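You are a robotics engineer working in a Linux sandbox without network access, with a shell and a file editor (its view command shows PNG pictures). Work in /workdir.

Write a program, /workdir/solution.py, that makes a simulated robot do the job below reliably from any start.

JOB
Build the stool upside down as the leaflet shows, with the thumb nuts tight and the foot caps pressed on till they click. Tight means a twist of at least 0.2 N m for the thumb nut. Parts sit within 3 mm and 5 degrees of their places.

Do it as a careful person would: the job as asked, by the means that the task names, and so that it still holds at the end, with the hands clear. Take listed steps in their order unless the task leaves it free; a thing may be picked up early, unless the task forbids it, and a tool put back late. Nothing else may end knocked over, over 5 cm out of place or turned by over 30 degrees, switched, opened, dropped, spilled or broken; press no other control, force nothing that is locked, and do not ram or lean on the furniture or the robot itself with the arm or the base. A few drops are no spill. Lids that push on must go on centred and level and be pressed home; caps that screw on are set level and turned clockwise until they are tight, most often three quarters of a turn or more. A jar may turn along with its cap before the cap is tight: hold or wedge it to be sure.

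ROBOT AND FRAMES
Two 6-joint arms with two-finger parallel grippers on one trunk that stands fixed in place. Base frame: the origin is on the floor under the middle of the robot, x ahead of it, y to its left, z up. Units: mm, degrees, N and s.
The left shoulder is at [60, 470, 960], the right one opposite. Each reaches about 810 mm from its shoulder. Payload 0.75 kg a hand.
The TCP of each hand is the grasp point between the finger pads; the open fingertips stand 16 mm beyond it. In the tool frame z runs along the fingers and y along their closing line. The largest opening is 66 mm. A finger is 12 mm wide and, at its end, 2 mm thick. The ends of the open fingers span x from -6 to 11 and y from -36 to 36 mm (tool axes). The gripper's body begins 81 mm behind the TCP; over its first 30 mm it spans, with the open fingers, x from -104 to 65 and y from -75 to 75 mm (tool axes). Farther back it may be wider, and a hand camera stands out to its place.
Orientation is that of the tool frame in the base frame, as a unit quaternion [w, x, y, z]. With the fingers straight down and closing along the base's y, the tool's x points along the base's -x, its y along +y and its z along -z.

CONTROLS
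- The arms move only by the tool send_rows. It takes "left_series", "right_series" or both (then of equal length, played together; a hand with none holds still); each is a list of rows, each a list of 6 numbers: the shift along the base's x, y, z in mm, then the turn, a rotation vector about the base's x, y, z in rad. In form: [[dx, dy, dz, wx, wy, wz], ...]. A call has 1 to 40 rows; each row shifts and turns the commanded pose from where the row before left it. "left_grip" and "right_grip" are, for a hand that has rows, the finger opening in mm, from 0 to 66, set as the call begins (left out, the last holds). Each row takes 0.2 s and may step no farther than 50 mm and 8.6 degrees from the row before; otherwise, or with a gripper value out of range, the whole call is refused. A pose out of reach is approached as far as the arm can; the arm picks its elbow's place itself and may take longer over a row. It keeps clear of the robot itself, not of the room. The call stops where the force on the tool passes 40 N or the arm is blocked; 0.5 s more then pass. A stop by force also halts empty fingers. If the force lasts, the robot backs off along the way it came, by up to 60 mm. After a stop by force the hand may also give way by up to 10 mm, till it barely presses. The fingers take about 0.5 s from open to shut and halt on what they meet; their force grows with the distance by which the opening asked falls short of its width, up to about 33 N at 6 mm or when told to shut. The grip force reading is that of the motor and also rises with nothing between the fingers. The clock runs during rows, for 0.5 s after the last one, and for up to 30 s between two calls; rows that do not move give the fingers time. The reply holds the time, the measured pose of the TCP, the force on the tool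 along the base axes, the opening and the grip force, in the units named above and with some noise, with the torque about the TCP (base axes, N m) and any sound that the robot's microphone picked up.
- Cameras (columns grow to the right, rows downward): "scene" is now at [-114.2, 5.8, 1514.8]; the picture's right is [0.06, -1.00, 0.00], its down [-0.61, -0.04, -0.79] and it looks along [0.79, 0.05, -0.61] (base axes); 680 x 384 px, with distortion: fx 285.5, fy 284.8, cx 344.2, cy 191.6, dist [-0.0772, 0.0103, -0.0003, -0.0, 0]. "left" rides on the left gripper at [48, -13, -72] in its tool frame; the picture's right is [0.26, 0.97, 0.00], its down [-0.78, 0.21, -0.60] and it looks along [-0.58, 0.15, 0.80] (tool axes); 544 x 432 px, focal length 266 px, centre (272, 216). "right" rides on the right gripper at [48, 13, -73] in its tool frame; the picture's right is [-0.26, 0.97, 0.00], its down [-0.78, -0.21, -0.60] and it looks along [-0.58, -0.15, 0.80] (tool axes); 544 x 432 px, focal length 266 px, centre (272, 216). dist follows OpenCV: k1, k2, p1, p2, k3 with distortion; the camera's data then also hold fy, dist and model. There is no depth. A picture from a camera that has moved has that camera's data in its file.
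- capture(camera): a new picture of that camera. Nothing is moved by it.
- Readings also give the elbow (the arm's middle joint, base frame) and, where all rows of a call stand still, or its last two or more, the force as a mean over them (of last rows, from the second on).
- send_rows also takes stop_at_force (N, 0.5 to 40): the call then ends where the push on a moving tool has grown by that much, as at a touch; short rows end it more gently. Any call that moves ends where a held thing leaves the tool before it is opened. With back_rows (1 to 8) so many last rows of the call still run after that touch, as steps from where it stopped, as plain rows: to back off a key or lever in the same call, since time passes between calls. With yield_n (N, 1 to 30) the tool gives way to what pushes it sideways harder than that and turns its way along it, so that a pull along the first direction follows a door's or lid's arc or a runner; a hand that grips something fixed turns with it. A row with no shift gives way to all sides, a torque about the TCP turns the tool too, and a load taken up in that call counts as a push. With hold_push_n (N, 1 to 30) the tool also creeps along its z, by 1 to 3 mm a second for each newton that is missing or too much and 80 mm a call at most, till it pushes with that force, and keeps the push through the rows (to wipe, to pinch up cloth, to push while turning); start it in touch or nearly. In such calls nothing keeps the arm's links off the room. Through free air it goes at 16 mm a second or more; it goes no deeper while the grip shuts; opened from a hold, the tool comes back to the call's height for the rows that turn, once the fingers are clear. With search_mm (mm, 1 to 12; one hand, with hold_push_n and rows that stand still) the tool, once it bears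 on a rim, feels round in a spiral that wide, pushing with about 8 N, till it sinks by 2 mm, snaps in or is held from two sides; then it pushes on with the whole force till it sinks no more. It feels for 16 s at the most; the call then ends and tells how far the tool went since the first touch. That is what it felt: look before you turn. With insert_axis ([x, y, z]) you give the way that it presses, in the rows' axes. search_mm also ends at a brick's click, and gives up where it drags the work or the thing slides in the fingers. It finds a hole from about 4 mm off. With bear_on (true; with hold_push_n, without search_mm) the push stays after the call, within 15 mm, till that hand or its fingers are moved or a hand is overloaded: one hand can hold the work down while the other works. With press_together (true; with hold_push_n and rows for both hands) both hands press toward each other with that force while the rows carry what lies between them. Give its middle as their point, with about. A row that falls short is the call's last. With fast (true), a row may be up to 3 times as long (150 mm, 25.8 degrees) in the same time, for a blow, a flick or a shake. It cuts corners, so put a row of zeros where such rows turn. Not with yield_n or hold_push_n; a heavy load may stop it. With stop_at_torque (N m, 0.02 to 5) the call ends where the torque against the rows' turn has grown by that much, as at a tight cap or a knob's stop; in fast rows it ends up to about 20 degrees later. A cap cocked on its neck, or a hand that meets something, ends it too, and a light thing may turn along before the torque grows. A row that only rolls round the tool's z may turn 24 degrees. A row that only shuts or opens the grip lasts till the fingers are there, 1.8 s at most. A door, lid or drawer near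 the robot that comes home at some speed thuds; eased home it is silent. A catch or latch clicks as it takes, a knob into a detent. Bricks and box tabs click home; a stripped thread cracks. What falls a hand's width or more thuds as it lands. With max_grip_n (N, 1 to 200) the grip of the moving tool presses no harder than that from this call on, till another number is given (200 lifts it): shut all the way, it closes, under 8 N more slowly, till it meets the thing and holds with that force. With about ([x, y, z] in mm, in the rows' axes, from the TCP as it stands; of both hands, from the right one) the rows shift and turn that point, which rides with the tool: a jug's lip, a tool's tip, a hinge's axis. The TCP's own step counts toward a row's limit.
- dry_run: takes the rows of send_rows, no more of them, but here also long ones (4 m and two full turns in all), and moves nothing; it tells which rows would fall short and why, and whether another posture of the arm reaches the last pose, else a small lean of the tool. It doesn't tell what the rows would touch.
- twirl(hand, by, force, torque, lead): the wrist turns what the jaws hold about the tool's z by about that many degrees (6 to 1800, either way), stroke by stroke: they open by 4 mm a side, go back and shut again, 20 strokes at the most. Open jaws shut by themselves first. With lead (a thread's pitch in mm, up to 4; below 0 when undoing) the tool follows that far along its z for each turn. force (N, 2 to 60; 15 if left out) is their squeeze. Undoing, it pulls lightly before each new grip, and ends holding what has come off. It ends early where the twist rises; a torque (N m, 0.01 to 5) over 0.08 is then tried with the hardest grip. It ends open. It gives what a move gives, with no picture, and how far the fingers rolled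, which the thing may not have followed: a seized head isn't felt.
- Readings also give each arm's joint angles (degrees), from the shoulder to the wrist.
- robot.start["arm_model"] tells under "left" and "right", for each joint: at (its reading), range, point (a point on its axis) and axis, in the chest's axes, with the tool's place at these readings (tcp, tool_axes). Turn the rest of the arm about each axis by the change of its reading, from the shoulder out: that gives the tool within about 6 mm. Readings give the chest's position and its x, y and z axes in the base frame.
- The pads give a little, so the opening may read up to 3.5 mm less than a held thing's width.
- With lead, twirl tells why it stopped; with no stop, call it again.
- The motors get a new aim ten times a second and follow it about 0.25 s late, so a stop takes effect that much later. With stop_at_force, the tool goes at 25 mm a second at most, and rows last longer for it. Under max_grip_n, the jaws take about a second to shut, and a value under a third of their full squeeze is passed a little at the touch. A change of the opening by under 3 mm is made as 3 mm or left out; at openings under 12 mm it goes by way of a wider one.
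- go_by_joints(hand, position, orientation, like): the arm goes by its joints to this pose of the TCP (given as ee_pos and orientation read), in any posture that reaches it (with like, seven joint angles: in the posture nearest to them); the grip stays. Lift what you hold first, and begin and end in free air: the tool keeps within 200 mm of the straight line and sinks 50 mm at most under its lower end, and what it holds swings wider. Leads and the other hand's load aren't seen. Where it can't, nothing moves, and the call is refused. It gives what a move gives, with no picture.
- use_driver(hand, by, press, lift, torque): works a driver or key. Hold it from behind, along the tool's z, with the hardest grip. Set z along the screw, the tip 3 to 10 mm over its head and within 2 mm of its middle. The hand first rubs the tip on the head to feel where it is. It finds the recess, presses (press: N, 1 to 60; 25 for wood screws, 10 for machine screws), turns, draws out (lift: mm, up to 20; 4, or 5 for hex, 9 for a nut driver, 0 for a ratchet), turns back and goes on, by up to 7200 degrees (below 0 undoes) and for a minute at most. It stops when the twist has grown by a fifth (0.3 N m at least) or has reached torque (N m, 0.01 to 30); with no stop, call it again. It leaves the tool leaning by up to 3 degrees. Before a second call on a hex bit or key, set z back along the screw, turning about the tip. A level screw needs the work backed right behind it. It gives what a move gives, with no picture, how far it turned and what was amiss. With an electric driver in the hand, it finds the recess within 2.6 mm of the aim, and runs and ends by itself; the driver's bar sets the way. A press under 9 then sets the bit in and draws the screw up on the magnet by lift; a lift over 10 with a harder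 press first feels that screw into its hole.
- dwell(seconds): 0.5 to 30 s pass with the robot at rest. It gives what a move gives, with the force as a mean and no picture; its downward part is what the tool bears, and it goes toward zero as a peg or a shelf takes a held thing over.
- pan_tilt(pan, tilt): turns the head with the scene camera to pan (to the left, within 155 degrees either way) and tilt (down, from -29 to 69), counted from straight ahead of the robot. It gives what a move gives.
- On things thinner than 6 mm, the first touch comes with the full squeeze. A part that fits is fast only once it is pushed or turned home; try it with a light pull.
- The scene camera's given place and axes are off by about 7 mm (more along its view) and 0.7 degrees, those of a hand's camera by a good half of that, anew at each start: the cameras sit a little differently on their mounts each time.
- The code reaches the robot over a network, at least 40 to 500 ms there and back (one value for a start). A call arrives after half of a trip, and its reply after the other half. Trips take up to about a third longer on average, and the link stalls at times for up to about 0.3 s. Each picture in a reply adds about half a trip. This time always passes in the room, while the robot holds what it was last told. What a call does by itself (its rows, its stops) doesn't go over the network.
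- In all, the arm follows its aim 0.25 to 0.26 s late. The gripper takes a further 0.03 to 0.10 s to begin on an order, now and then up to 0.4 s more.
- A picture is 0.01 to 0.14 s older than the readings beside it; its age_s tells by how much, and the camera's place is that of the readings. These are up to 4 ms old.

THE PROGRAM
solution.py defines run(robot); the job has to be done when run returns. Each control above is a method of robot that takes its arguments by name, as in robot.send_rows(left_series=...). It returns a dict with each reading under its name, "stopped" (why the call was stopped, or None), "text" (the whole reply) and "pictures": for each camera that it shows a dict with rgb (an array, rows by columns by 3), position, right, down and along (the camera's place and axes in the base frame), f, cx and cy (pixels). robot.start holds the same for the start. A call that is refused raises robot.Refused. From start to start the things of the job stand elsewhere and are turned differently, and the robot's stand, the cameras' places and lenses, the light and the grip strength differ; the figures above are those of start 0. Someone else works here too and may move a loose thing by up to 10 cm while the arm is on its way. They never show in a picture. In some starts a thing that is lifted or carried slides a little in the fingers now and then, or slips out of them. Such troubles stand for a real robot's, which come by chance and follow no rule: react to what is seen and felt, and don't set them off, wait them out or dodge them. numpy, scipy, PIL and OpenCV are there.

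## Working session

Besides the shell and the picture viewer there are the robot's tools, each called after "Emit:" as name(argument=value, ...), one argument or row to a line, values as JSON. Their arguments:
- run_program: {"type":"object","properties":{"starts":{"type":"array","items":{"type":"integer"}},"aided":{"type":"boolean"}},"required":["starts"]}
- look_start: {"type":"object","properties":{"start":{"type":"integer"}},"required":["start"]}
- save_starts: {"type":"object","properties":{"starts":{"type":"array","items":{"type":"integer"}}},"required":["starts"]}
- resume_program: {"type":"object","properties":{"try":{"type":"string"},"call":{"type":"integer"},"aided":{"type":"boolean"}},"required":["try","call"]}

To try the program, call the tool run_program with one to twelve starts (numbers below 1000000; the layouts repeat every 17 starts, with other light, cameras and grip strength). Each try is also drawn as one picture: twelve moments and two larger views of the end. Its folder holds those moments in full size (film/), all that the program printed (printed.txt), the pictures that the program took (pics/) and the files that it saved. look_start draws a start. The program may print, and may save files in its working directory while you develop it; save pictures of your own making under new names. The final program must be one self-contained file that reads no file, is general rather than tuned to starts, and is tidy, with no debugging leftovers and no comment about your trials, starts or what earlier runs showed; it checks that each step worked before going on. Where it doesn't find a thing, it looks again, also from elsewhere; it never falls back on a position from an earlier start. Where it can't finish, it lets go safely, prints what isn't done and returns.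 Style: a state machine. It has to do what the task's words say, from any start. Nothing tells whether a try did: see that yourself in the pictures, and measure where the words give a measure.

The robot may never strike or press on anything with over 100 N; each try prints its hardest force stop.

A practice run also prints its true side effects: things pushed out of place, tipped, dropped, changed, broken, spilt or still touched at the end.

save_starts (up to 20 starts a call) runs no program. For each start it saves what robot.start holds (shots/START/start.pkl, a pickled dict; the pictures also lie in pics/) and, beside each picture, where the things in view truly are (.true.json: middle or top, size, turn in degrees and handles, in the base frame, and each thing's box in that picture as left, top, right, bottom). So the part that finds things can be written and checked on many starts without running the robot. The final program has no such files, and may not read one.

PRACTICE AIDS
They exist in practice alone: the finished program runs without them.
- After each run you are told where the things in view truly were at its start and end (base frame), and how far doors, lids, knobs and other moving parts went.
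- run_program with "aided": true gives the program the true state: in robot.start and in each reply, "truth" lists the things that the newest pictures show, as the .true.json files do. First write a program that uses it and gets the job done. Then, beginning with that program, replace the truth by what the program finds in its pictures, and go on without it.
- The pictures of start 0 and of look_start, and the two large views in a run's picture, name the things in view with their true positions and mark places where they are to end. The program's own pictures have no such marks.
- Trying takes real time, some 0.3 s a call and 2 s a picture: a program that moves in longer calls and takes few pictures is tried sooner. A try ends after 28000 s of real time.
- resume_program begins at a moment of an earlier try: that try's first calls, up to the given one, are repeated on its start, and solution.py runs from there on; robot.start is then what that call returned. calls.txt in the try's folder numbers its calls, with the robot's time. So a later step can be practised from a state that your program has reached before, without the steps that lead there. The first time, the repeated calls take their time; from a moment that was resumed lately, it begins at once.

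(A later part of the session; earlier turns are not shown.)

```bash
cd /workdir; cat src/l_job.py
```

```text
# ---------------------------------------------------------------- the job

SURVEY_VIEWS = [(290, 440, 1020, -15, 0), (430, 470, 1000, 15, 0), (420, 240, 1000, -30, 10), (290, 130, 1020, -15, 0)]
HOLD, AXIS = Pose(None, GRIP), Pose(None, GRIP * Z)
TIGHT, NUT_TRAVEL = 0.32, 6.0
MOST_UPSETS, MOST_MOVES, MOST_PULLS, MOST_STROKES = 30, 70, 12, 70


class State(enum.Enum):
    SURVEY, CHOOSE, SEARCH, DRAW_SEAT, PICK, SET_DOWN, FIT, CHECK, TIGHTEN, PRESS, REGROUP, DONE, GIVE_UP = range(13)


class Slot:
    """A place on the stool that wants a part."""

    def __init__(self, kind, x, y, z, yaw=0.0):
        self.kind, self.pose = kind, Pose.flat(x, y, z, yaw)
        self.thing, self.fast = None, kind not in (NUT, CAP)

    def holds(self, thing, seat):
        """Whether the thing sits here as it should; a nut or a cap may still have some way to go."""
        off = (seat.place * self.pose).inv * thing.place
        aside, most_lean = (4.5, 7) if self.kind is CAP else (2.6, {WASHER: 6, NUT: 7}.get(self.kind, 2))
        return (thing.kind is self.kind and np.linalg.norm(off.t[:2]) < aside and off.lean < most_lean
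                and -2.5 < off.t[2] < {NUT: NUT_TRAVEL + 2, CAP: 12}.get(self.kind, 1.8)
                and (not self.kind.period or abs(wrap(off.yaw, self.kind.period)) < (8 if self.kind is CAP else 2.5)))


def stool_slots(grain):
    """The leaflet's steps in their order. The straps run along the wood's grain."""
    strap, washer, nut = np.cumsum([SEAT_TOP + PLATE_TOP, STRAP_TOP, WASHER_TOP])
    return [*(Slot(LEG, *corner * POST_AT, SEAT_TOP, 90 * k) for k, corner in enumerate(CORNERS)),
            *(Slot(STRAP, 0, at, strap) if grain > 0 else Slot(STRAP, at, 0, strap, 90) for at in (-STUD_AT, STUD_AT)),
            *(Slot(WASHER, *corner * STUD_AT, washer) for corner in CORNERS),
            *(Slot(NUT, *corner * STUD_AT, nut) for corner in CORNERS),
            *(Slot(CAP, *corner * POST_AT, SEAT_TOP + POST_TOP - CAP_DEPTH) for corner in CORNERS)]


class Job:
    """The state machine: each state does one thing, checks it and names the next state."""

    def __init__(self, robot):
        self.cell = Cell(robot)
        self.world, self.belief, self.arms = self.cell.world, self.cell.belief, self.cell.arms
        self.planner = self.move = self.slot = self.last_seen = None
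        self.slots = []
        self.upsets = self.moves = self.pulls = 0
        self.state = State.SURVEY

    def run(self):
        while self.state not in (State.DONE, State.GIVE_UP):
            save_state(self, self.state.name)  #DBG
            try:
                self.state = getattr(self, self.state.name.lower())()
            except (Upset, self.cell.robot.Refused) as upset:
                dbg("UPSET", self.state.name, repr(upset))  #DBG
                self.upsets += 1
                self.planner and self.planner.shun(self.move, self.state is State.PICK)
                self.state = State.REGROUP if self.upsets < MOST_UPSETS else State.GIVE_UP
        self.finish()

    # states

    def survey(self):
        cell = self.cell
        for arm in self.arms:
            arm.find_mount(Picture(cell.robot.start["pictures"][arm.name]))
            cell.aim_anew(arm, arm.q + (0, -2, 0, 0, 2, 0))
        for arm in self.arms:
            cell.park(arm)
        cell.overlook()
        for arm, (x, y, z, yaw, tilt) in itertools.product(self.arms, SURVEY_VIEWS):
            cell.travel(arm, Pose(about(2, yaw * arm.side) @ about(1, -tilt) @ DOWN, (x, y * arm.side, z)))
            cell.look(arm, 620)
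        if self.world.seat is None:
            raise Upset("the seat is not in sight")
        self.planner, self.slots = Planner(self.world, self.arms, cell.robot.start), stool_slots(self.world.grain)
        return State.CHOOSE

    def choose(self):
        world, self.move = self.world, None
        for slot, thing in itertools.product(self.slots, world.things):
            if slot.thing is None and thing.loose and slot.holds(thing, world.seat):
                slot.thing, thing.loose = thing, False
        self.slot = next((slot for slot in self.slots if slot.thing and not slot.fast), None)
        if self.slot:
            return State.TIGHTEN if self.slot.kind is NUT else State.PRESS
        kind = next((slot.kind for slot in self.slots if slot.thing is None), None)
        if kind is None:
            return State.DONE
        if self.moves > MOST_MOVES:
            return State.GIVE_UP
        if {kind, LEG} & set(world.short_of()):
            return State.SEARCH
        if self.pulls < MOST_PULLS and not any(slot.thing for slot in self.slots) and self.planner.stud_reach(np.zeros(3)) > NUT_REACH:
            return State.DRAW_SEAT
        things, slots = [t for t in world.of(kind) if t.loose], [s for s in self.slots if s.kind is kind and s.thing is None]
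        self.move = self.planner.next_move(things, slots)
        return State.PICK

    def search(self):
        """Looks where the missing thing was last seen, at dark spots in the head's picture, then all over the table."""
        cell, world = self.cell, self.world
        wanted = {LEG, next(slot.kind for slot in self.slots if slot.thing is None)}
        for arm in self.arms:
            cell.park(arm)
        picture = cell.overlook()
        claim(picture, [t for t in world.things if t.kind is not SEAT])
        hints = [p.t for p in spot(picture, NUT, WORK_AREA, TABLE_Z, 0.5) if world.inside_table(p.t) > 8][:6]
        near = world.seat.place.t if self.last_seen is None else self.last_seen
        sweep = sorted((p for p in grid(range(290, 900, 130), range(-650, 651, 130), [TABLE_Z]) if world.inside_table(p) > 0),
                       key=lambda p: np.linalg.norm(p - near))
        eyes = []
        for point in [near * (1, 1, 0) + TABLE_Z * Z + (0, 0, SEAT_TOP), *hints, *sweep]:
            if not wanted & set(world.short_of()):
                return State.CHOOSE
            self._look_at(point, eyes)
        return State.GIVE_UP if wanted & set(world.short_of()) else State.CHOOSE

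    def draw_seat(self):
        """Draws the seat nearer by a stud, a little at a time and by the stud that keeps it from turning."""
        cell, seat, planner = self.cell, self.world.seat, self.planner
        shift, in_the_way = planner.seat_shift()
        dbg("  seat at", seat.place.t, "%.1f" % seat.place.yaw, "reach %.0f" % planner.stud_reach(np.zeros(3)), "shift", shift, [t.kind.name for t in in_the_way])  #DBG
        if in_the_way:
            self.move = planner.to_spot(in_the_way[0], keep_out=lambda p, room: planner.swept_gap(p[None], 1.2 * shift) < room + 25)
            return State.PICK
        if not shift.any():
            self.pulls = MOST_PULLS
            return State.CHOOSE
        self.pulls += 1
        levers = STUDS @ seat.place.r.T
        turned = wrap(seat.place.yaw, 90)
        leading = np.argsort(-levers @ shift)[:2]
        stud = STUDS[min(leading, key=lambda k: np.cross(levers[k], shift)[2] * turned)]
        self.move = planner.pinch(stud)
        arm, handling = self.move.arm, HANDLING[SEAT]
        self._close_in(self.move)
        if abs(arm.width - handling.width) > 2.5:
            raise Upset("missed the stud")
        before = arm.place
        pull = unit(shift) * (1.25 * min(np.linalg.norm(shift), 22 + 5 * abs(turned), 42) + 5)
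        cell.line(arm, before.shifted(pull), 6, free=False)
        cell.aim_anew(arm)
        moved = (arm.place(GRIP) - before(GRIP)) * (1, 1, 0)
        spin = np.cross(seat.place.r @ stud, moved)[2] / 22000
        seat.pose = seat.pose.nudged(np.r_[moved - np.cross(spin * Z, seat.place.r @ stud), 0, 0, spin])
        self.belief.loosen(seat, spread((2, 2, 0), 0, 3), seat.pose(stud))
        self._withdraw(arm, handling)
        cell.look(arm)
        return State.CHOOSE

    def pick(self):
        cell, move = self.cell, self.move
        if move.cost > WORST_COST:
            return State.GIVE_UP
        arm, thing, handling = move.arm, move.thing, HANDLING[move.thing.kind]
        dbg("PICK", thing.kind.name, thing.place.t, arm.name, "cost %.1f" % move.cost, "tilt %.0f" % (180 - move.grasp.lean), "to", move.goal.t, "slot" if move.slot else "spot")  #DBG
        self.moves += 1
        self.last_seen = thing.place(thing.kind.middle)
        self._close_in(move)
        if abs(arm.width - handling.width) > 2.5:
            self.belief.loosen(thing, spread((3, 3, 0.5), 0, 5))
            raise Upset("missed the " + thing.kind.name)
        pose = arm.place.inv * thing.place
        pose = pose.shifted(-Y * pose(move.grasp(GRIP) * (thing.kind is LEG, thing.kind is LEG, 1))[1])
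        self.belief.hand_over(thing, arm, pose, spread((1, 0.3, 1), 1.5), GRIP)
        thing.loose, arm.held = False, thing
        arm.load, arm.load_at = handling.weight, pose((22, 22, 30) if thing.kind is LEG else thing.kind.middle)
        cell.line(arm, arm.place.shifted((handling.entry + 22) * Z), 10)
        self._look_at_held(arm)
        return State.FIT if move.slot else State.SET_DOWN

    def set_down(self):
        cell, move = self.cell, self.move
        arm, thing = move.arm, move.thing
        cell.travel(arm, move.goal.shifted(28 * Z) * thing.pose.inv)
        self._look_at_held(arm)
        cell.line(arm, move.goal.shifted(6 * Z) * thing.pose.inv, 8)
        with contextlib.suppress(Upset):
            cell.lower(arm, thing.pose, move.goal, 2.5)
        self._let_go(arm)
        self.world.lay(thing, Pose.flat(*thing.place.t[:2], move.goal.t[2], thing.place.yaw), spread((2, 2, 0.2), 0.1, 2))
        thing.loose = True
        self._withdraw(arm, HANDLING[thing.kind])
        cell.look(arm)
        return State.CHOOSE

    def fit(self):
        cell, move, seat = self.cell, self.move, self.world.seat
        arm, thing, kind, handling = move.arm, move.thing, move.thing.kind, HANDLING[move.thing.kind]
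        mouth = Pose(None, PLATE_HOLE * (kind is LEG))
        base, local = seat, move.slot.pose * Pose(about(2, move.turn))
        if kind is CAP:
            base = min(self.world.of(LEG), key=lambda leg: np.linalg.norm((leg.place.t - move.goal.t)[:2]))
            local = Pose.flat(0, 0, POST_TOP - CAP_DEPTH, 90 * round((move.goal.yaw - base.place.yaw) / 90))
            self.belief.loosen(base, spread((0.4, 0.4, 0.1), 0.2))

        def goal(height):
            return (base.place * local * mouth).shifted(height * Z)

        self.belief.loosen(seat, spread((0.7, 0.7, 0), 0, 0.2))
        cell.travel(arm, goal(handling.entry + 26) * (thing.pose * mouth).inv)
        for _ in range(2):
            self._look_at_held(arm)
            cell.line(arm, goal(handling.entry + 7) * (thing.pose * mouth).inv, 8)
            self._look_at_held(arm)
            cell.settle(arm, thing.pose * mouth, goal(handling.entry + 6), spread((2, 2, 3), 2 if kind in (WASHER, NUT) else 0.8,
                                                                                  0.6 if kind.period else 9), 3)
            self._look_at_held(arm)
            if cell.feel_in(arm, thing.pose * mouth, goal(handling.entry - 0.5)):
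                break
            cell.line(arm, arm.place.shifted(22 * Z), 8)
        else:
            raise Upset("the %s does not go on" % kind.name)
        rest, press = {LEG: (0, 4), STRAP: (0, 2.5), WASHER: (3.5, 0), NUT: (NUT_TRAVEL, 0), CAP: (1, 0)}[kind]
        with contextlib.suppress(Upset):
            cell.lower(arm, thing.pose * mouth, goal(rest), press)
            if kind is CAP:
                move.slot.fast = self._press_home(arm, thing.pose((0, 0, CAP_TOP / 2)))
        self._let_go(arm)
        self.belief.hand_over(thing, seat, seat.place.inv * base.place * local.shifted(NUT_TRAVEL * Z * (kind is NUT)),
                              spread((0.8, 0.8, 2.5), 1.5))
        self._withdraw(arm, handling)
        return State.CHECK

    def check(self):
        move, seat = self.move, self.world.seat
        thing, eyes = move.thing, [move.arm.camera.place.t]
        support = self.cell.look(move.arm).get(thing, 0)
        dbg("CHECK", thing.kind.name, "%.2f" % support, D(thing.place.minus(move.goal)))  #DBG
        while (support < 0.45 or not move.slot.holds(thing, seat)) and len(eyes) < 3:
            self.belief.loosen(thing, spread((1, 1, 3), 2))
            support = self._look_at(thing.place(thing.kind.middle * (1, 1, 0)), eyes).get(thing, 0)
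            dbg("CHECK again", thing.kind.name, "%.2f" % support, D(thing.place.minus(move.goal)))  #DBG
        if support < 0.35:
            self.last_seen = thing.place.t
            self.world.forget(thing)
        thing.loose = True
        if not (support >= 0.35 and move.slot.holds(thing, seat)):
            move.slot.fast = move.slot.kind not in (NUT, CAP)
            raise Upset("the %s does not sit right" % thing.kind.name)
        return State.CHOOSE

    def tighten(self):
        """Turns the nut clockwise, stroke by stroke, till it is down and bears the twist."""
        cell, slot, seat = self.cell, self.slot, self.world.seat
        nut, opening = slot.thing, HANDLING[NUT].opening
        arm, middle, angle = self.planner.strokes(nut)

        def goal(back=0):
            height = np.clip((seat.place.inv * nut.place).t[2] - slot.pose.t[2], 0, NUT_TRAVEL)
            return (seat.place * slot.pose)((0, 0, height + 12)) - back * middle.r[:, 2]

        cell.travel(arm, Pose(middle.r, goal(45)) * AXIS.inv, opening)
        cell.look(arm)
        cell.line(arm, Pose(middle.r, goal()) * AXIS.inv, 10)
        self._roll(arm, -angle / 2, opening)
        start = middle.r @ about(2, -angle / 2)
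        for stroke in range(MOST_STROKES):
            if stroke % 4 == 0:
                self.belief.loosen(nut, spread((0.1, 0.1, 0.7), 0.2))
                cell.look(arm, 250)
            cell.settle(arm, AXIS, Pose(start, goal()), spread((1.5, 1.5, 2), 2.5, 4), 2)
            turned, twist = self._roll(arm, angle, 0, stop_at_torque=0.25)
            gripped = abs(arm.width - HANDLING[NUT].width) < 3.5
            dbg("STROKE", stroke, "turned %.0f twist %.2f width %.1f" % (turned, twist, arm.width), "nut z %.1f" % nut.pose.t[2])  #DBG
            if not gripped:
                raise Upset("lost the nut")
            nut.pose = nut.pose.shifted(-min(turned / 360, max(nut.pose.t[2] - slot.pose.t[2], 0)) * Z)
            if twist > TIGHT and nut.pose.t[2] - slot.pose.t[2] < 1.2:
                break
            self._roll(arm, -turned, opening)
        else:
            raise Upset("the nut does not come tight")
        slot.fast = True
        cell.aim_anew(arm)
        self._withdraw(arm, HANDLING[NUT])
        return State.CHOOSE

    def press(self):
        """Presses a cap that has not clicked from above, with the shut fingers."""
        cell, slot, seat = self.cell, self.slot, self.world.seat
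        cap, tips = slot.thing, Pose(None, GRIP + 2.3 * Z)
        self.move = self.planner.pinch(seat.place.inv(cap.place((0, 0, CAP_TOP + 12))))
        arm = self.move.arm

        def goal(height):
            return Pose(seat.place.r @ self.move.grasp.r, cap.place((0, 0, CAP_TOP)) + height * Z)

        cell.travel(arm, goal(40) * tips.inv, 0)
        cell.look(arm)
        cell.line(arm, goal(8) * tips.inv, 10)
        cell.look(arm)
        cell.settle(arm, tips, goal(5), spread(1.5, 3, 10))
        cell.lower(arm, tips, goal(0), 2.5)
        clicked = self._press_home(arm, tips.t)
        cell.aim_anew(arm)
        self._rise(arm, 45)
        self.belief.loosen(cap, spread((0.3, 0.3, 3), 2))
        cell.look(arm)
        slot.fast = clicked or (seat.place.inv * cap.place).t[2] < slot.pose.t[2] + 1
        if not slot.fast:
            raise Upset("the cap does not click")
        return State.CHOOSE

    def regroup(self):
        """After an upset: puts down what is held, or takes the empty hand out of the way."""
        cell = self.cell
        for arm in self.arms:
            thing = arm.held
            if thing and abs(arm.width - HANDLING[thing.kind].width) < 4:
                self._rise(arm, HANDLING[thing.kind].entry + 10 if arm.place(GRIP)[2] < 1000 else 0)
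                self.move = self.planner.put_away(arm)
                return State.SET_DOWN
            if thing:
                self.last_seen = thing.place(thing.kind.middle)
                self.world.forget(thing)
                arm.held, arm.load = None, 0.0
            if not arm.parked:
                cell.aim_anew(arm)
                cell.grip(arm, max(arm.width + 12, 32) if arm.width < 30 else arm.width)
                self._rise(arm, 45)
                cell.look(arm)
        return State.CHOOSE if self.planner else State.SURVEY

    def finish(self):
        for arm in self.arms:
            with contextlib.suppress(Upset, self.cell.robot.Refused):
                self.cell.park(arm)
        undone = [slot.kind.name for slot in self.slots if not (slot.thing and slot.fast)] if self.slots else ["everything"]
        print("The stool is built." if not undone else "Not done: " + ", ".join(undone) + ".")

    # parts of states

    def _rise(self, arm, height):
        for shift in (height * Z, -height * arm.place.r[:, 2]):
            with contextlib.suppress(Upset):
                return self.cell.line(arm, arm.place.shifted(shift), 10, free=False)

    def _look_at(self, point, eyes):
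        view = self.planner.view(point, eyes)
        if view.cost > 20:
            eyes.append(point)
            return {}
        self.cell.travel(view.arm, view.goal, 66)
        eyes.append(view.arm.camera.place.t)
        return self.cell.look(view.arm, 480)

    def _close_in(self, move):
        """Brings the open fingers round the thing, looking on the way, and shuts them."""
        cell, arm, thing, kind, handling = self.cell, move.arm, move.thing, move.thing.kind, HANDLING[move.thing.kind]
        planned, flat = thing.place, kind is WASHER and self.world.lies_flat(thing)
        grasp, frame = move.grasp, HOLD
        if flat:
            frame = Pose(None, GRIP + (np.clip(-12 * grasp.r[2, 0], -3.5, 3.5), 0, 2.3))
            grasp = Pose(grasp.r) * frame.inv

        def tool(back):
            return thing.place * grasp * Pose(None, -back * Z)

        cell.travel(arm, tool(handling.standoff), handling.opening)
        self.belief.loosen(thing, spread((1.5, 1.5, 0.1), 0, 1.5 if kind.period else 0))
        for back in (0.4 * handling.standoff, 4 if flat else 0):
            support = cell.look(arm).get(thing, 0)
            off = thing.place.minus(planned)
            if thing not in self.world.things or thing.kind is not kind or np.linalg.norm(off[:3]) > 14 or abs(off[5]) > 0.25:
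                self.move = None
                raise Upset("the %s is not where it was" % kind.name)
            if support < kind.least_support:
                self.belief.loosen(thing, spread((4, 4, 0.5), 0, 5))
                raise Upset("the %s is not seen clearly" % kind.name)
            cell.line(arm, tool(back), 12)
        cell.look(arm)
        across = 0.7 if kind is WASHER else 1.0
        cell.settle(arm, frame, tool(3 if flat else 0) * frame, spread((across, across, 1.5 if flat else across), 1.5, 1 if kind.period else 5))
        if flat:
            cell.lower(arm, frame, tool(0) * frame, 2.0)
        cell.grip(arm, 0)
        dbg("  gripped", kind.name, arm.width, arm.squeeze, D((arm.place * frame).minus(tool(0) * frame)))  #DBG

    def _look_at_held(self, arm):
        thing = arm.held
        if abs(arm.width - HANDLING[thing.kind].width) > 4:
            raise Upset("dropped the " + thing.kind.name)
        self.cell.look(arm)

    def _let_go(self, arm):
        thing, arm.held, arm.load = arm.held, None, 0.0
        self.cell.aim_anew(arm)
        self.cell.grip(arm, HANDLING[thing.kind].opening)

    def _withdraw(self, arm, handling):
        if arm.width < handling.opening - 3:
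            self.cell.grip(arm, handling.opening)
        self.cell.line(arm, arm.place * Pose(None, -handling.standoff * Z), 14)

    def _press_home(self, arm, point):
        """Presses ever harder till the cap clicks. Tells whether it did."""
        self.cell.heard = ""
        for force in (12, 18, 24, 30):
            self.cell.push(arm, point, force)
            dbg("  pushed", force, arm.force, arm.place(point), self.cell.heard)  #DBG
            if "snap" in self.cell.heard or "click" in self.cell.heard:
                return True
        return False

    def _roll(self, arm, angle, grip, **options):
        """Sets the fingers, then rolls the hand. Returns how far it rolled and the twist against it at the end."""
        axis, count, before = Links(arm.shoulder, arm.aim).tool.r[:, 2], int(abs(angle) / 22) + 1, arm.q[5]
        arm.aim = arm.aim + (0, 0, 0, 0, 0, angle)
        reply = self.cell.play(arm, [[0.0] * 6] * 3 + [[0, 0, 0, *(axis * math.radians(angle / count)).tolist()]] * count, grip, **options)
        return arm.q[5] - before, -np.dot(reply[arm.name + "_wrist_torque"], axis)


def run(robot):
    robot = Tap(robot)  #DBG
    if RESUME: return resume(robot)  #DBG
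    Job(robot).run()
```

```bash
cd /workdir; cat src/f_belief.py src/c_fit.py; cat dev/lib.py dev/build.py; ls dev runs | head -80
```

```text
# ---------------------------------------------------------------- what is known, and how well

def spread(shift, tilt, yaw=None):
    """Standard deviations of a pose, from mm along its three axes and degrees."""
    return np.r_[np.broadcast_to(shift, 3), np.radians([tilt, tilt, tilt if yaw is None else yaw])]


def carried(pose_r, lever):
    """Maps a shift and turn in the given axes to the shift and turn of a point at the end of the lever."""
    rates = np.zeros((6, 6))
    rates[:3, :3] = rates[3:, 3:] = pose_r
    rates[:3, 3:] = np.cross(pose_r.T, lever).T
    return rates


class Belief:
    """A Kalman filter over the errors of the arms and the poses of the things."""

    def __init__(self):
        self.cov = np.zeros((0, 0))
        self.members = []

    def add(self, member, sigmas):
        count = len(self.cov)
        member.block = np.arange(count, count + len(sigmas))
        self.cov = np.pad(self.cov, (0, len(sigmas)))
        self.members.append(member)
        self.fade(member.block, sigmas)

    def fade(self, block, sigmas, kept=0.0):
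        """Forgets all but a share of what was learnt about these entries."""
        self.cov[block] *= kept
        self.cov[:, block] *= kept
        self.cov[block, block] += (1 - kept ** 2) * np.square(sigmas)

    def loosen(self, thing, sigmas, pivot=None, kept=1.0):
        """Allows for the thing having shifted and turned about a point, both in the frame of what bears it."""
        lever = carried(np.eye(3), np.zeros(3) if pivot is None else thing.pose.t - pivot)
        self.fade(thing.block, 0, kept)
        self.cov[np.ix_(thing.block, thing.block)] += lever @ np.diag(np.square(sigmas)) @ lever.T

    def hand_over(self, thing, bearer, pose, sigmas, pivot=None):
        thing.bearer, thing.pose = bearer, pose
        self.loosen(thing, sigmas, pivot, 0.0)

    def correct(self, change):
        for member in self.members:
            member.correct(change[member.block])

    def observe(self, rates, miss, sigmas):
        """Learns that what changes at these rates is off by so much."""
        lead = self.cov @ rates.T
        gain = np.linalg.solve(rates @ lead + np.diag(np.square(sigmas)), lead.T).T
        self.cov -= gain @ lead.T
        self.correct(gain @ miss)

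    def between(self, thing, camera):
        """How the thing moves in the camera's view with each entry."""
        origin = thing.place.t
        return thing.rates(origin, len(self.cov)) - camera.rates(origin, len(self.cov))

    def blur(self, thing, camera, picture, cov):
        """By how many pixels the thing may be off in the picture."""
        rates = self.between(thing, camera)
        place, local = thing.place, rates @ cov @ rates.T
        points = place(np.vstack([part.starts[::max(len(part.starts) // 6, 1)] for part in thing.shape[:4]]))
        points = points[picture.shows(picture.project(points), -150)]
        worst = 0.0
        for point in points:
            lever = carried(np.eye(3), point - place.t)[:3]
            worst = max(worst, np.sqrt(np.trace(lever @ local @ lever.T) / 2) / max(np.linalg.norm(point - picture.pose.t), 60))
        return worst * picture.f

    def fit(self, picture, camera, things, screens):
        """Fits the things to the picture and learns from those that it bears out. Returns their support."""
        support = {}
        while things:
            total, cov, found = self._converge(picture, camera, things, screens)
            support.update({t: e.support(picture, t.place) for t, e in found.items() if e.expected >= 12})
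            doubted = [t for t in things if t in support and support[t] < t.kind.least_support]
            if not doubted:
                self.cov = (cov + cov.T) / 2
                break
            self.correct(-total)
            picture.pose = camera.place
            things = [t for t in things if t not in doubted]
        return support

    def _converge(self, picture, camera, things, screens):
        total, cov = np.zeros(len(self.cov)), self.cov
        widest = {t: 26.0 for t in things}
        for stage in range(7):
            reach = {t: float(np.clip(round(2.5 * self.blur(t, camera, picture, cov) + 1.5), 2 + (stage == 0), widest[t])) for t in things}
            if stage:
                reach = {t: max(reach[t], round(0.35 * widest[t])) for t in things}
            widest = {t: max(2.0, round(0.7 * reach[t])) for t in things}
            found = {}
            for t in things:
                others = [(s.shape, s.place) for s in screens if s is not t]
                found[t] = Edges(picture, t.shape, t.place, reach[t], others)
            used = [t for t in things if found[t].expected >= 12 and len(found[t].points) >= 5]
            if not used:
                break
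            for step in range(3):
                rates = np.vstack([self.between(t, camera) for t in used])
                scales = [reach[t] * (0.4, 0.28, 0.22)[step] for t in used]
                normals, pulls = zip(*(found[t].equations(picture, t.place, s) for t, s in zip(used, scales)))
                normal, lead = linalg.block_diag(*normals), self.cov @ rates.T
                gain = np.linalg.solve(np.eye(len(rates)) + rates @ lead @ normal, lead.T).T
                change = gain @ (normal @ rates @ total - np.concatenate(pulls))
                self.correct(change - total)
                total, picture.pose = change, camera.place
            cov = self.cov - gain @ normal @ lead.T
            if max(reach.values()) <= 2:
                break
        return total, cov, found


class Thing:
    """Something with a pose relative to what bears it: the table, the seat or a hand."""

    def __init__(self, pose, bearer=None, kind=None):
        self.kind, self.pose, self.bearer = kind, pose, bearer
        self.loose, self.clarity = True, 0.0

    @property
    def shape(self):
        return self.kind.shape

    @property
    def place(self):
        return self.bearer.place * self.pose if self.bearer else self.pose

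    def correct(self, change):
        self.pose = self.pose.nudged(change)

    def rates(self, point, size):
        rates = self.bearer.rates(point, size) if self.bearer else np.zeros((6, size))
        rates[:, self.block] += carried(self.bearer.place.r if self.bearer else np.eye(3), point - self.place.t)
        return rates


# ---------------------------------------------------------------- fitting shapes to pictures

class Edges:
    """Points on a shape's edges, each with the line in a picture on which it was found."""

    def __init__(self, picture, shape, pose, reach, screens=(), step=3.0):
        eye = pose.inv(picture.pose.t)
        found = [self._sample(part, eye, picture.f / step) for part in shape]
        self.part = np.concatenate([np.full(len(f[0]), k) for k, f in enumerate(found)])
        self.edge, self.along, self.points, tangents, self.outline = (np.concatenate(c) for c in zip(*found))
        world = pose(self.points)
        self.pixels = picture.project(world)
        keep = picture.shows(self.pixels) & (picture.pose.inv(world)[:, 2] > 15)
        for other, place in [(shape, pose), *screens]:
            index = np.flatnonzero(keep)
            local, other_eye = place.inv(world[index]), place.inv(picture.pose.t)
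            for part in other:
                if isinstance(part, Solid):
                    keep[index[part.hides(local, other_eye)]] = False
        ahead = picture.project(pose(self.points + 0.05 * tangents))
        normals = unit((ahead - self.pixels)[:, ::-1] * (1, -1))
        inward = np.array([part.centre for part in shape])[self.part] - self.points
        inward = picture.project(pose(self.points + 0.05 * unit(inward))) - self.pixels
        self.normals = normals * -np.sign(np.sum(normals * inward, 1))[:, None]
        self.shift, self.weight = np.zeros((2, len(world)))
        self._keep(keep)
        paints = np.array([part.paint for part in shape])[self.part]
        for paint in np.unique(paints):
            k = paints == paint
            self.shift[k], self.weight[k] = picture.seek(self.pixels[k], self.normals[k], self.outline[k], paint, reach)
        self.expected = len(self.points)
        self._keep(self.weight > 0.05)
        self.pixels = self.pixels + self.normals * self.shift[:, None]

    @staticmethod
    def _sample(part, eye, density):
        index, outline = part.edges(eye)
        a, b = part.starts[index], part.ends[index]
        length = np.minimum(np.linalg.norm(unit(a - eye) - unit(b - eye), axis=1) * density, 60)
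        ends = np.cumsum(length)
        total = length.sum()
        count = max(int(total), min(int(2.5 * total), 20))
        marks = (np.arange(count) + 0.5) * total / max(count, 1)
        k = np.searchsorted(ends, marks)
        along = 1 - (ends[k] - marks) / length[k]
        return index[k], along, a[k] + along[:, None] * (b - a)[k], unit(b - a)[k], outline[k]

    def _keep(self, keep):
        for name in ("part", "edge", "along", "points", "outline", "pixels", "normals", "shift", "weight"):
            setattr(self, name, getattr(self, name)[keep])

    def misfit(self, picture, pose, camera=None):
        return np.sum((picture.project(pose(self.points), camera) - self.pixels) * self.normals, 1)

    def support(self, picture, pose):
        """The share of the edges in view that the picture bears out."""
        return np.sum((abs(self.misfit(picture, pose)) < 1.0) & (self.weight > 0.2)) / max(self.expected, 1)

    def equations(self, picture, pose, scale):
        """Normal equations for a shift and turn of the shape; a common thickening of its outline is left free."""
        world = pose(self.points)
        seen = picture.pose.inv(world)
        slope = np.c_[self.normals, -np.sum(self.normals * seen[:, :2], 1) / seen[:, 2]] * picture.f / seen[:, 2:]
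        slope = slope @ picture.pose.r.T
        rows = np.c_[slope, np.cross(world - pose.t, slope), self.outline]
        misfit = self.misfit(picture, pose)
        weight = self.weight / (1 + (misfit / scale) ** 2) / (0.6 * max(scale, 0.5)) ** 2
        weight *= (1 + len(weight) / 12) ** -0.6
        normal, pull = rows.T @ (rows * weight[:, None]), rows.T @ (weight * misfit)
        share = normal[:6, 6] / (normal[6, 6] + 0.25 ** -2)
        return normal[:6, :6] - np.outer(share, normal[6, :6]), pull[:6] - share * pull[6]
import glob,pickle,json,os,sys
for _f in sorted(glob.glob('/workdir/src/[a-x]_*.py')): exec(compile(open(_f).read(),_f,'exec'))
exec(open("/workdir/dev/models.py").read())
np.set_printoptions(precision=2,suppress=True,linewidth=200)
def q2R(q): return Rotation.from_quat([q[1],q[2],q[3],q[0]]).as_matrix()
def crude_block(p):
    m=(p.paint['finger']>0.5).astype('uint8'); m=cv2.morphologyEx(m,cv2.MORPH_OPEN,np.ones((5,5)))
    n,l,st,_=cv2.connectedComponentsWithStats(m)
    p.blocked=cv2.dilate(np.isin(l,[i for i in range(1,n) if st[i,4]>9000]).astype('uint8'),np.ones((9,9)))
def draw(p,items,k=2,cam=None):
    im=cv2.resize(p.rgb.astype('uint8'),None,fx=k,fy=k,interpolation=cv2.INTER_CUBIC)
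    for e,pose in items:
        uv=p.project(pose(e.points),cam); r=e.misfit(p,pose,cam)
        for u,rr in zip(uv,r):
            x,y=((u+.5)*k).astype(int)
            if 0<=x<im.shape[1] and 0<=y<im.shape[0]: im[y,x]=(0,255,255) if abs(rr)<.7 else (255,0,255)
    return im
def tile(ims,out,cols=2,rot=True):
    ims=[i[::-1,::-1] if rot else i for i in ims]
    h=max(i.shape[0] for i in ims);w=max(i.shape[1] for i in ims);rows=(len(ims)+cols-1)//cols
    W=np.zeros((h*rows,w*cols,3),'uint8')
    for j,i in enumerate(ims): W[j//cols*h:j//cols*h+i.shape[0],j%cols*w:j%cols*w+i.shape[1]]=i
    cv2.imwrite(out,W[...,::-1])
def load_views(run):
    L=pickle.load(open(run+'/log.pkl','rb')); V=[]; last=L[0][1]
    for tag,r in L:
        if 'left_ee_pos' in r: last=r; ltag=tag
        if tag=='cap':
            for c,d in r['pictures'].items():
                if c!='scene': V.append((c,d,last,ltag))
    return L,V
def cam_fit(p,bodies,scheds=((30,12),(20,6),(10,3),(5,1.5),(3,.7),(3,.5)),sig=np.r_[15,15,15,.08,.08,.08]):
    P0=p.pose
    for reach,sc in scheds:
        E=[(Edges(p,[q for q in m if reach<12 or q.paint!='steel'],ps,reach,[b for b in bodies if b[0] is not m or b[1] is not ps]),ps) for m,ps in bodies]
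        base=p.pose; w=np.concatenate([e.weight for e,_ in E])**.5
        def res(x):
            c=base.nudged(x); r=np.concatenate([e.misfit(p,ps,c) for e,ps in E])/sc
            return np.r_[w*np.sign(r)*np.sqrt(np.log1p(r*r)),c.minus(P0)/sig]
        p.pose=base.nudged(optimize.least_squares(res,np.zeros(6),x_scale=[1,1,1,.005,.005,.005],max_nfev=12).x)
    return E
def zoom(p,items,centre,half=(45,35),k=8,found=True):
    x0,y0=(np.array(centre)-half).astype(int); w,h=2*half[0],2*half[1]
    A=np.array([[1/k,0,x0+.5/k-.5],[0,1/k,y0+.5/k-.5]])
    im=cv2.warpAffine(p.rgb,A,(w*k,h*k),flags=cv2.INTER_CUBIC|cv2.WARP_INVERSE_MAP); im=np.clip(255*(np.clip(im,0,255)/255)**.8,0,255).astype('uint8')
    T=lambda u:tuple(int(round(a)) for a in (u-(x0,y0)+.5)*k-.5)
    for e,pose in items:
        for u,m in zip(p.project(pose(e.points)),e.pixels):
            if abs(u-centre).max()<400:
                if found: cv2.circle(im,T(m),1,(255,0,255),-1)
                cv2.circle(im,T(u),1,(0,255,255),-1)
    return im
def calls(run):
    out=[]; f=open(f'/workdir/runs/{run}/calls.pkl','rb')
    while True:
        try: out.append(pickle.load(f))
        except EOFError: return out
def pics_of(run):
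    return [(kw['camera'],r['pictures'][kw['camera']]) for _,n,kw,r in calls(run) if n=='capture']
def paintmap(p):
    im=np.zeros(p.rgb.shape)
    for k,c in dict(green=(0,110,0),wood=(200,60,0),gold=(255,230,0),steel=(150,150,150)).items(): im+=p.paint[k][...,None]*c
    b=p.paint['black'][...,None]; return np.clip(im*(1-b)+b*np.array([0,60,255]),0,255).astype('uint8')
def gam(p): return np.clip(255*(p.rgb/255)**.7,0,255).astype('uint8')
def track(run):
    """per call: hand, q before, q after, aim before, aim after, aim path, reply"""
    out=[]; cmd={}; q={}
    sh={n:np.array([60,470*s,960.]) for n,s in SIDES.items()}; sg={n:np.array([-s,1,1,-s,1,-s]) for n,s in SIDES.items()}
    for c,n,kw,r in calls(run):
        if n=='capture': continue
        new={h:solve_joints(sh[h],quaternion_pose(r[h+'_ee_pos'],r[h+'_orientation']),np.array(r[h+'_joint angles'])[[0,1,3,4,5,6]]*sg[h]) for h in SIDES}
        if n=='go_by_joints': h=kw['hand']; cmd[h]=quaternion_pose(kw['position'],kw['orientation'])
        elif n=='send_rows':
            h='left' if 'left_series' in kw else 'right'
            if h in cmd and h in q:
                path=[solve_joints(sh[h],cmd[h],q[h])]
                for row in kw[h+'_series']: cmd[h]=cmd[h].nudged(np.array(row)); path.append(solve_joints(sh[h],cmd[h],path[-1]))
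                out.append(dict(c=c,h=h,q0=q[h],q=new[h],path=np.array(path),r=r,kw=kw,sh=sh[h]))
        q=new
    return out
"""python3 dev/build.py final | dev [script.py] : writes solution.py"""
import sys,glob,re
src=''.join(open(f).read() for f in sorted(glob.glob('/workdir/src/[a-z]_*.py')))
if sys.argv[1]=='final':
    src=''.join(l for l in src.splitlines(True) if not l.rstrip().endswith('#DBG'))
else:
    src+=open('/workdir/dev/harness.py').read()
    for f in sys.argv[2:]: src+='\n'+(open(f).read() if f.endswith('.py') else f)
open('/workdir/solution.py','w').write(src); compile(src,'solution.py','exec'); print(len(src.splitlines()),'lines')
dev:
an1.py
an2.py
an3.py
an4.py
an5.py
an6.py
an7.py
an8.py
ba1.py
ba2.py
ba3.pkl
ba3.py
ba3b.pkl
ba4.py
base.py
base2.py
build.py
e1.py
e2.py
e3.py
e4.py
ed.py
f1.py
f2.py
f3.py
f4.py
fing.pkl
fing2.pkl
harness.py
kin.py
lib.py
mktruth.py
mktruth2.py
models.py
mont.py
plot.py
t1.py
t2.py
t3.py
t4.py
t5.py
t6.py
t7.py
t8.py
topview.py
truth.pkl
x1.py
x2.py
x3.py
x4.py
x5.py
x6.py
x7.py
xlib.py

runs:
002_start1
003_start1
004_start0
004_start1
004_start2
004_start3
004_start4
004_start5
004_start6
004_start7
004_start8
005_start10
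005_start11
005_start12
005_start13
005_start14
005_start15
005_start16
005_start9
006_start1
007_start3
007_start5
007_start6
```

```bash
cd /workdir; cat src/b_pic.py src/f_find.py; ls src; cat dev/dbg*.py 2>/dev/null | head -80
```

```text
# ---------------------------------------------------------------- pictures

TABLE_CHROMA = np.array([-0.17, -0.10])


class Picture:
    """A pinhole picture, with the likelihood of each material at each pixel."""

    def __init__(self, data, cast=None):
        self.f = float(data["f"])
        self.centre = np.array([data["cx"], data["cy"]]) - 0.5
        axes = np.array([data["right"], data["down"], data["along"]], float).T
        self.given = Pose(Rotation.from_matrix(axes).as_matrix(), data["position"])
        self.pose = self.given
        rgb = np.asarray(data["rgb"])
        self.size = np.array(rgb.shape[1::-1])
        if data.get("dist") is not None:
            lens = np.array([[self.f, 0, self.centre[0]], [0, data.get("fy", self.f), self.centre[1]], [0, 0, 1]])
            ideal = lens.copy()
            ideal[1, 1] = self.f
            rgb = cv2.undistort(rgb, lens, np.asarray(data["dist"], float), None, ideal)
        self.rgb = rgb.astype(np.float32)
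        self.smooth = cv2.GaussianBlur(self.rgb, (0, 0), 0.6)
        self.blocked, self.claimed = np.zeros((2,) + rgb.shape[:2], np.uint8)
        self._sort_colours(cast)

    def _sort_colours(self, cast):
        soft = cv2.GaussianBlur(self.rgb, (0, 0), 0.9) + 4
        chroma = np.log(soft[..., [0, 2]] / soft[..., 1:2])
        self.grey = soft.mean(2)
        guess = TABLE_CHROMA + ((0.0, -0.09) if cast is None else cast)
        lit = (self.grey > 45) & (chroma[..., 0] < guess[0] + 0.09)
        greens = chroma[lit & (np.linalg.norm(chroma - guess, axis=2) < 0.17)]
        self.cast = guess - TABLE_CHROMA
        if len(greens) > 4000:
            guess = np.median(greens, 0)
            self.cast = np.median(greens[np.linalg.norm(greens - guess, axis=1) < 0.07], 0) - TABLE_CHROMA
        red, blue = np.moveaxis(chroma - self.cast.astype(np.float32), 2, 0)
        green = sigmoid((-red - 0.075) / 0.02)
        self.bluish = blue > 0.08
        wood = sigmoid((red - 0.10) / 0.025) * sigmoid((red + 0.52 * blue) / 0.018)
        gold = sigmoid((-blue - 0.17) / 0.03) * sigmoid((red + 0.03) / 0.025) * (1 - wood)
        neutral = np.clip(1 - green - wood - gold, 0, 1)
        self.level = float(np.percentile(self.grey[green > 0.5], 70)) if np.sum(green > 0.5) > 4000 else 110.0
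        light = np.clip(np.log(4 * self.grey / self.level) / 1.5, 0, 1)
        hued = np.maximum(green, (wood + gold) * sigmoid((self.grey - 24) / 2))
        self.paint = {"green": green, "wood": wood, "gold": gold, "steel": neutral * (0.3 + 0.7 * light),
                      "black": (1 - hued) * (1 - 0.5 * light ** 2), "dark": -np.log(self.grey) / 1.2}

    def project(self, points, pose=None):
        seen = (pose or self.pose).inv(points)
        return seen[..., :2] / np.maximum(seen[..., 2:], 1e-3) * self.f + self.centre

    def rays(self, pixels):
        flat = (np.asarray(pixels, float) - self.centre) / self.f
        return np.concatenate([flat, np.ones_like(flat[..., :1])], -1) @ self.pose.r.T

    def on_level(self, pixels, z):
        rays = self.rays(pixels)
        return self.pose.t + rays * ((z - self.pose.t[2]) / np.minimum(rays[..., 2:], -1e-3))

    def shows(self, pixels, margin=3):
        inside = np.all((pixels > margin) & (pixels < self.size - 1 - margin), -1)
        return inside & (read_at(self.blocked, pixels) == 0)

    def cover(self, mask, corners, margin=2):
        """Marks in the mask what a convex thing with these corners covers."""
        seen = self.pose.inv(corners)
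        if np.sum(seen[:, 2] > 5) < 3:
            return
        seen[:, 2] = np.maximum(seen[:, 2], 5)
        hull = cv2.convexHull(np.clip(self.project(self.pose(seen)), -2e4, 2e4).round().astype(np.int32))
        cv2.fillConvexPoly(mask, hull, 1)
        cv2.polylines(mask, [hull], True, 1, 2 * margin + 1)

    def seek(self, pixels, normals, outline, paint, reach):
        """How far along each normal the edge lies, and how far that is to be trusted."""
        steps = np.arange(-reach - 4, reach + 4.01, 0.5)
        line = pixels[:, None] + steps[None, :, None] * normals[:, None]
        across = normals[:, None, ::-1] * (0.9, -0.9)
        colour = sum(read_at(self.smooth, line + k * across) for k in (-1, 0, 1)) / 3
        slope = np.linalg.norm(np.gradient(colour, 0.5, axis=1), axis=2)
        strength = slope / np.sqrt(colour.mean(2) + 20)
        inner = np.cumsum(read_at(self.paint[paint], line), 1)
        drop = np.zeros_like(inner)
        drop[:, 6:-6] = (2 * inner[:, 6:-6] - inner[:, :-12] - inner[:, 12:]) / 6
        peak = (slope >= np.roll(slope, 1, 1)) & (slope > np.roll(slope, -1, 1)) & (abs(steps) <= reach)
        clear = strength / (strength + 0.8)
        merit = np.where(outline[:, None], np.clip(drop - 0.12, 0, 0.6) / 0.6 * np.sqrt(clear), 0.7 * clear * (strength > 0.3))
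        merit = merit * peak * (1 - 0.5 * (steps / reach) ** 2)
        best = np.clip(merit.argmax(1), 2, len(steps) - 3)
        rows = np.arange(len(pixels))
        before, top, after = (slope[rows, best + k] for k in (-2, 0, 2))
        shift = steps[best] + np.clip(0.5 * (after - before) / np.maximum(2 * top - before - after, 1e-6), -0.5, 0.5)
        usable = self.shows(pixels + normals * shift[:, None])
        return shift, merit[rows, best] * usable


def read_at(image, pixels):
    flat = np.asarray(pixels, np.float32).reshape(-1, 2)
    count = len(flat)
    padded = np.zeros((count // 1024 + 1, 1024, 2), np.float32)
    padded.reshape(-1, 2)[:count] = flat
    values = cv2.remap(image, padded, None, cv2.INTER_LINEAR, borderMode=cv2.BORDER_REPLICATE)
    return values.reshape((-1,) + image.shape[2:])[:count].reshape(np.shape(pixels)[:-1] + image.shape[2:])


# ---------------------------------------------------------------- spotting things in a picture

def tint(picture, paint, points):
    """From 1 where the picture shows this paint at these points to -1 where it shows another; 0 where it can't tell."""
    pixels = picture.project(points)
    shade = read_at(picture.paint[paint], pixels) * (read_at(picture.claimed, pixels) == 0)
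    return np.clip(3 * shade - 1, -1, 1) * picture.shows(pixels)


def claim(picture, things):
    """Sets aside the pixels that these things account for."""
    picture.claimed[:] = 0
    for thing in things:
        for box in thing.kind.boxes:
            picture.cover(picture.claimed, thing.place(grid(*box)), 1)


def likeness(picture, kind, pose):
    """How well the colours in the picture suit a thing at this pose, up to 1."""
    return (tint(picture, kind.paint, pose(kind.inside)).mean(-1) - tint(picture, kind.paint, pose(kind.outside)).mean(-1)) / 2


def shine(picture, kind, pose):
    """How much lighter than its surroundings a thing at this pose is, as a logarithm."""
    inside, outside = (np.median(read_at(picture.grey, picture.project(pose(points)))) for points in (kind.inside, kind.outside))
    return math.log(inside / outside)


def spot(picture, kind, area, level, least):
    """Likely poses of upright things of this kind in an area (x0, x1, y0, y1) at this height, the likeliest first."""
    probes = np.vstack([kind.inside, kind.outside])
    weights = np.r_[np.full(len(kind.inside), 0.5 / len(kind.inside)), np.full(len(kind.outside), -0.5 / len(kind.outside))]
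    radius = np.linalg.norm(probes[:, :2], axis=1).max()
    step = float(np.clip(radius / 30, 2.5, 5))
    pad = int(radius / step) + 1
    xs, ys = (np.arange(low - pad * step, high + pad * step, step) for low, high in np.reshape(area, (2, 2)))
    floor = np.stack(np.meshgrid(xs, ys, [level], indexing="ij"), -1)[:, :, 0]
    layers = {z: tint(picture, kind.paint, floor + z * Z).astype(np.float32) for z in np.unique(probes[:, 2])}
    rows, columns = len(xs) - 2 * pad, len(ys) - 2 * pad
    yaws = np.arange(0, kind.period, math.degrees(2 * step / radius)) if radius > 40 else np.zeros(1)
    best, best_yaw = np.full((2, rows, columns), -1, np.float32)
    for yaw in yaws:
        places = np.round(probes @ about(2, yaw).T[:, :2] / step).astype(int) + pad
        total = np.zeros((rows, columns), np.float32)
        for (i, j), z, weight in zip(places, probes[:, 2], weights.tolist()):
            total += weight * layers[z][i:i + rows, j:j + columns]
        best_yaw[total > best] = yaw
        best = np.maximum(best, total)
    found = []
    apart = 1.4 * np.min(np.ptp(kind.corners, axis=0)[:2]) / 2 + 4
    for i, j in sorted(np.argwhere((best == ndimage.maximum_filter(best, 5)) & (best > least)), key=lambda k: -best[tuple(k)]):
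        pose = Pose.flat(*floor[i + pad, j + pad], best_yaw[i, j])
        if all(np.linalg.norm(pose.t - other.t) > apart for other in found):
            found.append(pose)
    return found


def fit_alone(picture, kind, pose, sigmas, screens=()):
    """Fits one shape to a picture whose camera is known. Returns its pose, its support, and how close the fit is."""
    start = pose
    prior = np.diag(1 / np.square(np.maximum(sigmas, 1e-6)))
    for reach in (5, 3, 2, 2):
        edges = Edges(picture, kind.shape, pose, reach, screens, 2.0)
        if edges.expected < 12 or len(edges.points) < 5:
            return pose, 0.0, 0.0
        for scale in (0.5, 0.3):
            normal, pull = edges.equations(picture, pose, reach * scale)
            pose = pose.nudged(-np.linalg.solve(normal + prior, pull + prior @ pose.minus(start)))
    closeness = np.sum(np.sqrt(edges.weight) * np.exp(-(edges.misfit(picture, pose) / 0.6) ** 2)) / edges.expected
    return pose, edges.support(picture, pose), closeness


def hole_depth(picture, pose):
    """How much darker the middle of a nut's top is than the face around it."""
    ring, middle = (read_at(picture.paint["dark"], picture.project(pose(along(circle(r), NUT_TOP, 12)))) for r in (8, 1.2))
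    return np.percentile(middle, 70) - np.percentile(ring, 75)


def coarse_turn(picture, things, reach):
    """The turn of the camera, of so many degrees at most, after which the colours suit these things best; and if they do."""
    best = np.zeros(3)
    for step in (reach / 5, reach / 20):
        turns = best + np.radians(step) * grid(*[range(-5, 6)] * 3)
        moved = Pose(turn(turns).swapaxes(-1, -2), picture.pose.t) * Pose(None, -picture.pose.t)
        score = sum(likeness(picture, t.kind, moved * t.place) * len(t.kind.inside) for t in things)
        best = turns[np.argmax(score - 150 * np.sum(turns ** 2, 1))]
    return best, score.max() > 30


def table_outline(picture):
    """The corners of the green table top."""
    green = ((picture.paint["green"] > 0.5) & ~picture.bluish & (picture.grey > 0.3 * picture.level)).astype(np.uint8)
    _, labels, stats, _ = cv2.connectedComponentsWithStats(cv2.morphologyEx(green, cv2.MORPH_OPEN, np.ones((5, 5))))
    areas = stats[1:, cv2.CC_STAT_AREA]
    pixels = np.argwhere(np.isin(labels, 1 + np.flatnonzero(areas > 0.3 * areas.max())))[:, ::-1]
    hull = cv2.convexHull(pixels.astype(np.int32))[:, 0]
    return picture.on_level(hull, TABLE_Z)[:, :2].astype(np.float32)


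def grain(picture, seat):
    """Above zero where the wood's grain runs along the seat's x, below where it runs along its y."""
    marks = np.arange(-120.0, 121, 3)
    pixels = picture.project(seat(grid(marks, marks, [SEAT_TOP]))).reshape(len(marks), -1, 2)
    shade = cv2.GaussianBlur(read_at(picture.paint["dark"], pixels), (0, 0), 0.8)
    shown = ndimage.binary_erosion(picture.shows(pixels), iterations=3)
    if shown.sum() < 1000:
        return 0.0
    along_x, along_y = (np.median(abs(slope[shown])) for slope in np.gradient(shade))
    return np.log(along_y / along_x) * shown.mean()
a_geom.py
b_pic.py
c_fit.py
d_kin.py
e_parts.py
f_belief.py
f_find.py
g_arm.py
h_world.py
i_room.py
j_cell.py
k_plan.py
l_job.py
```

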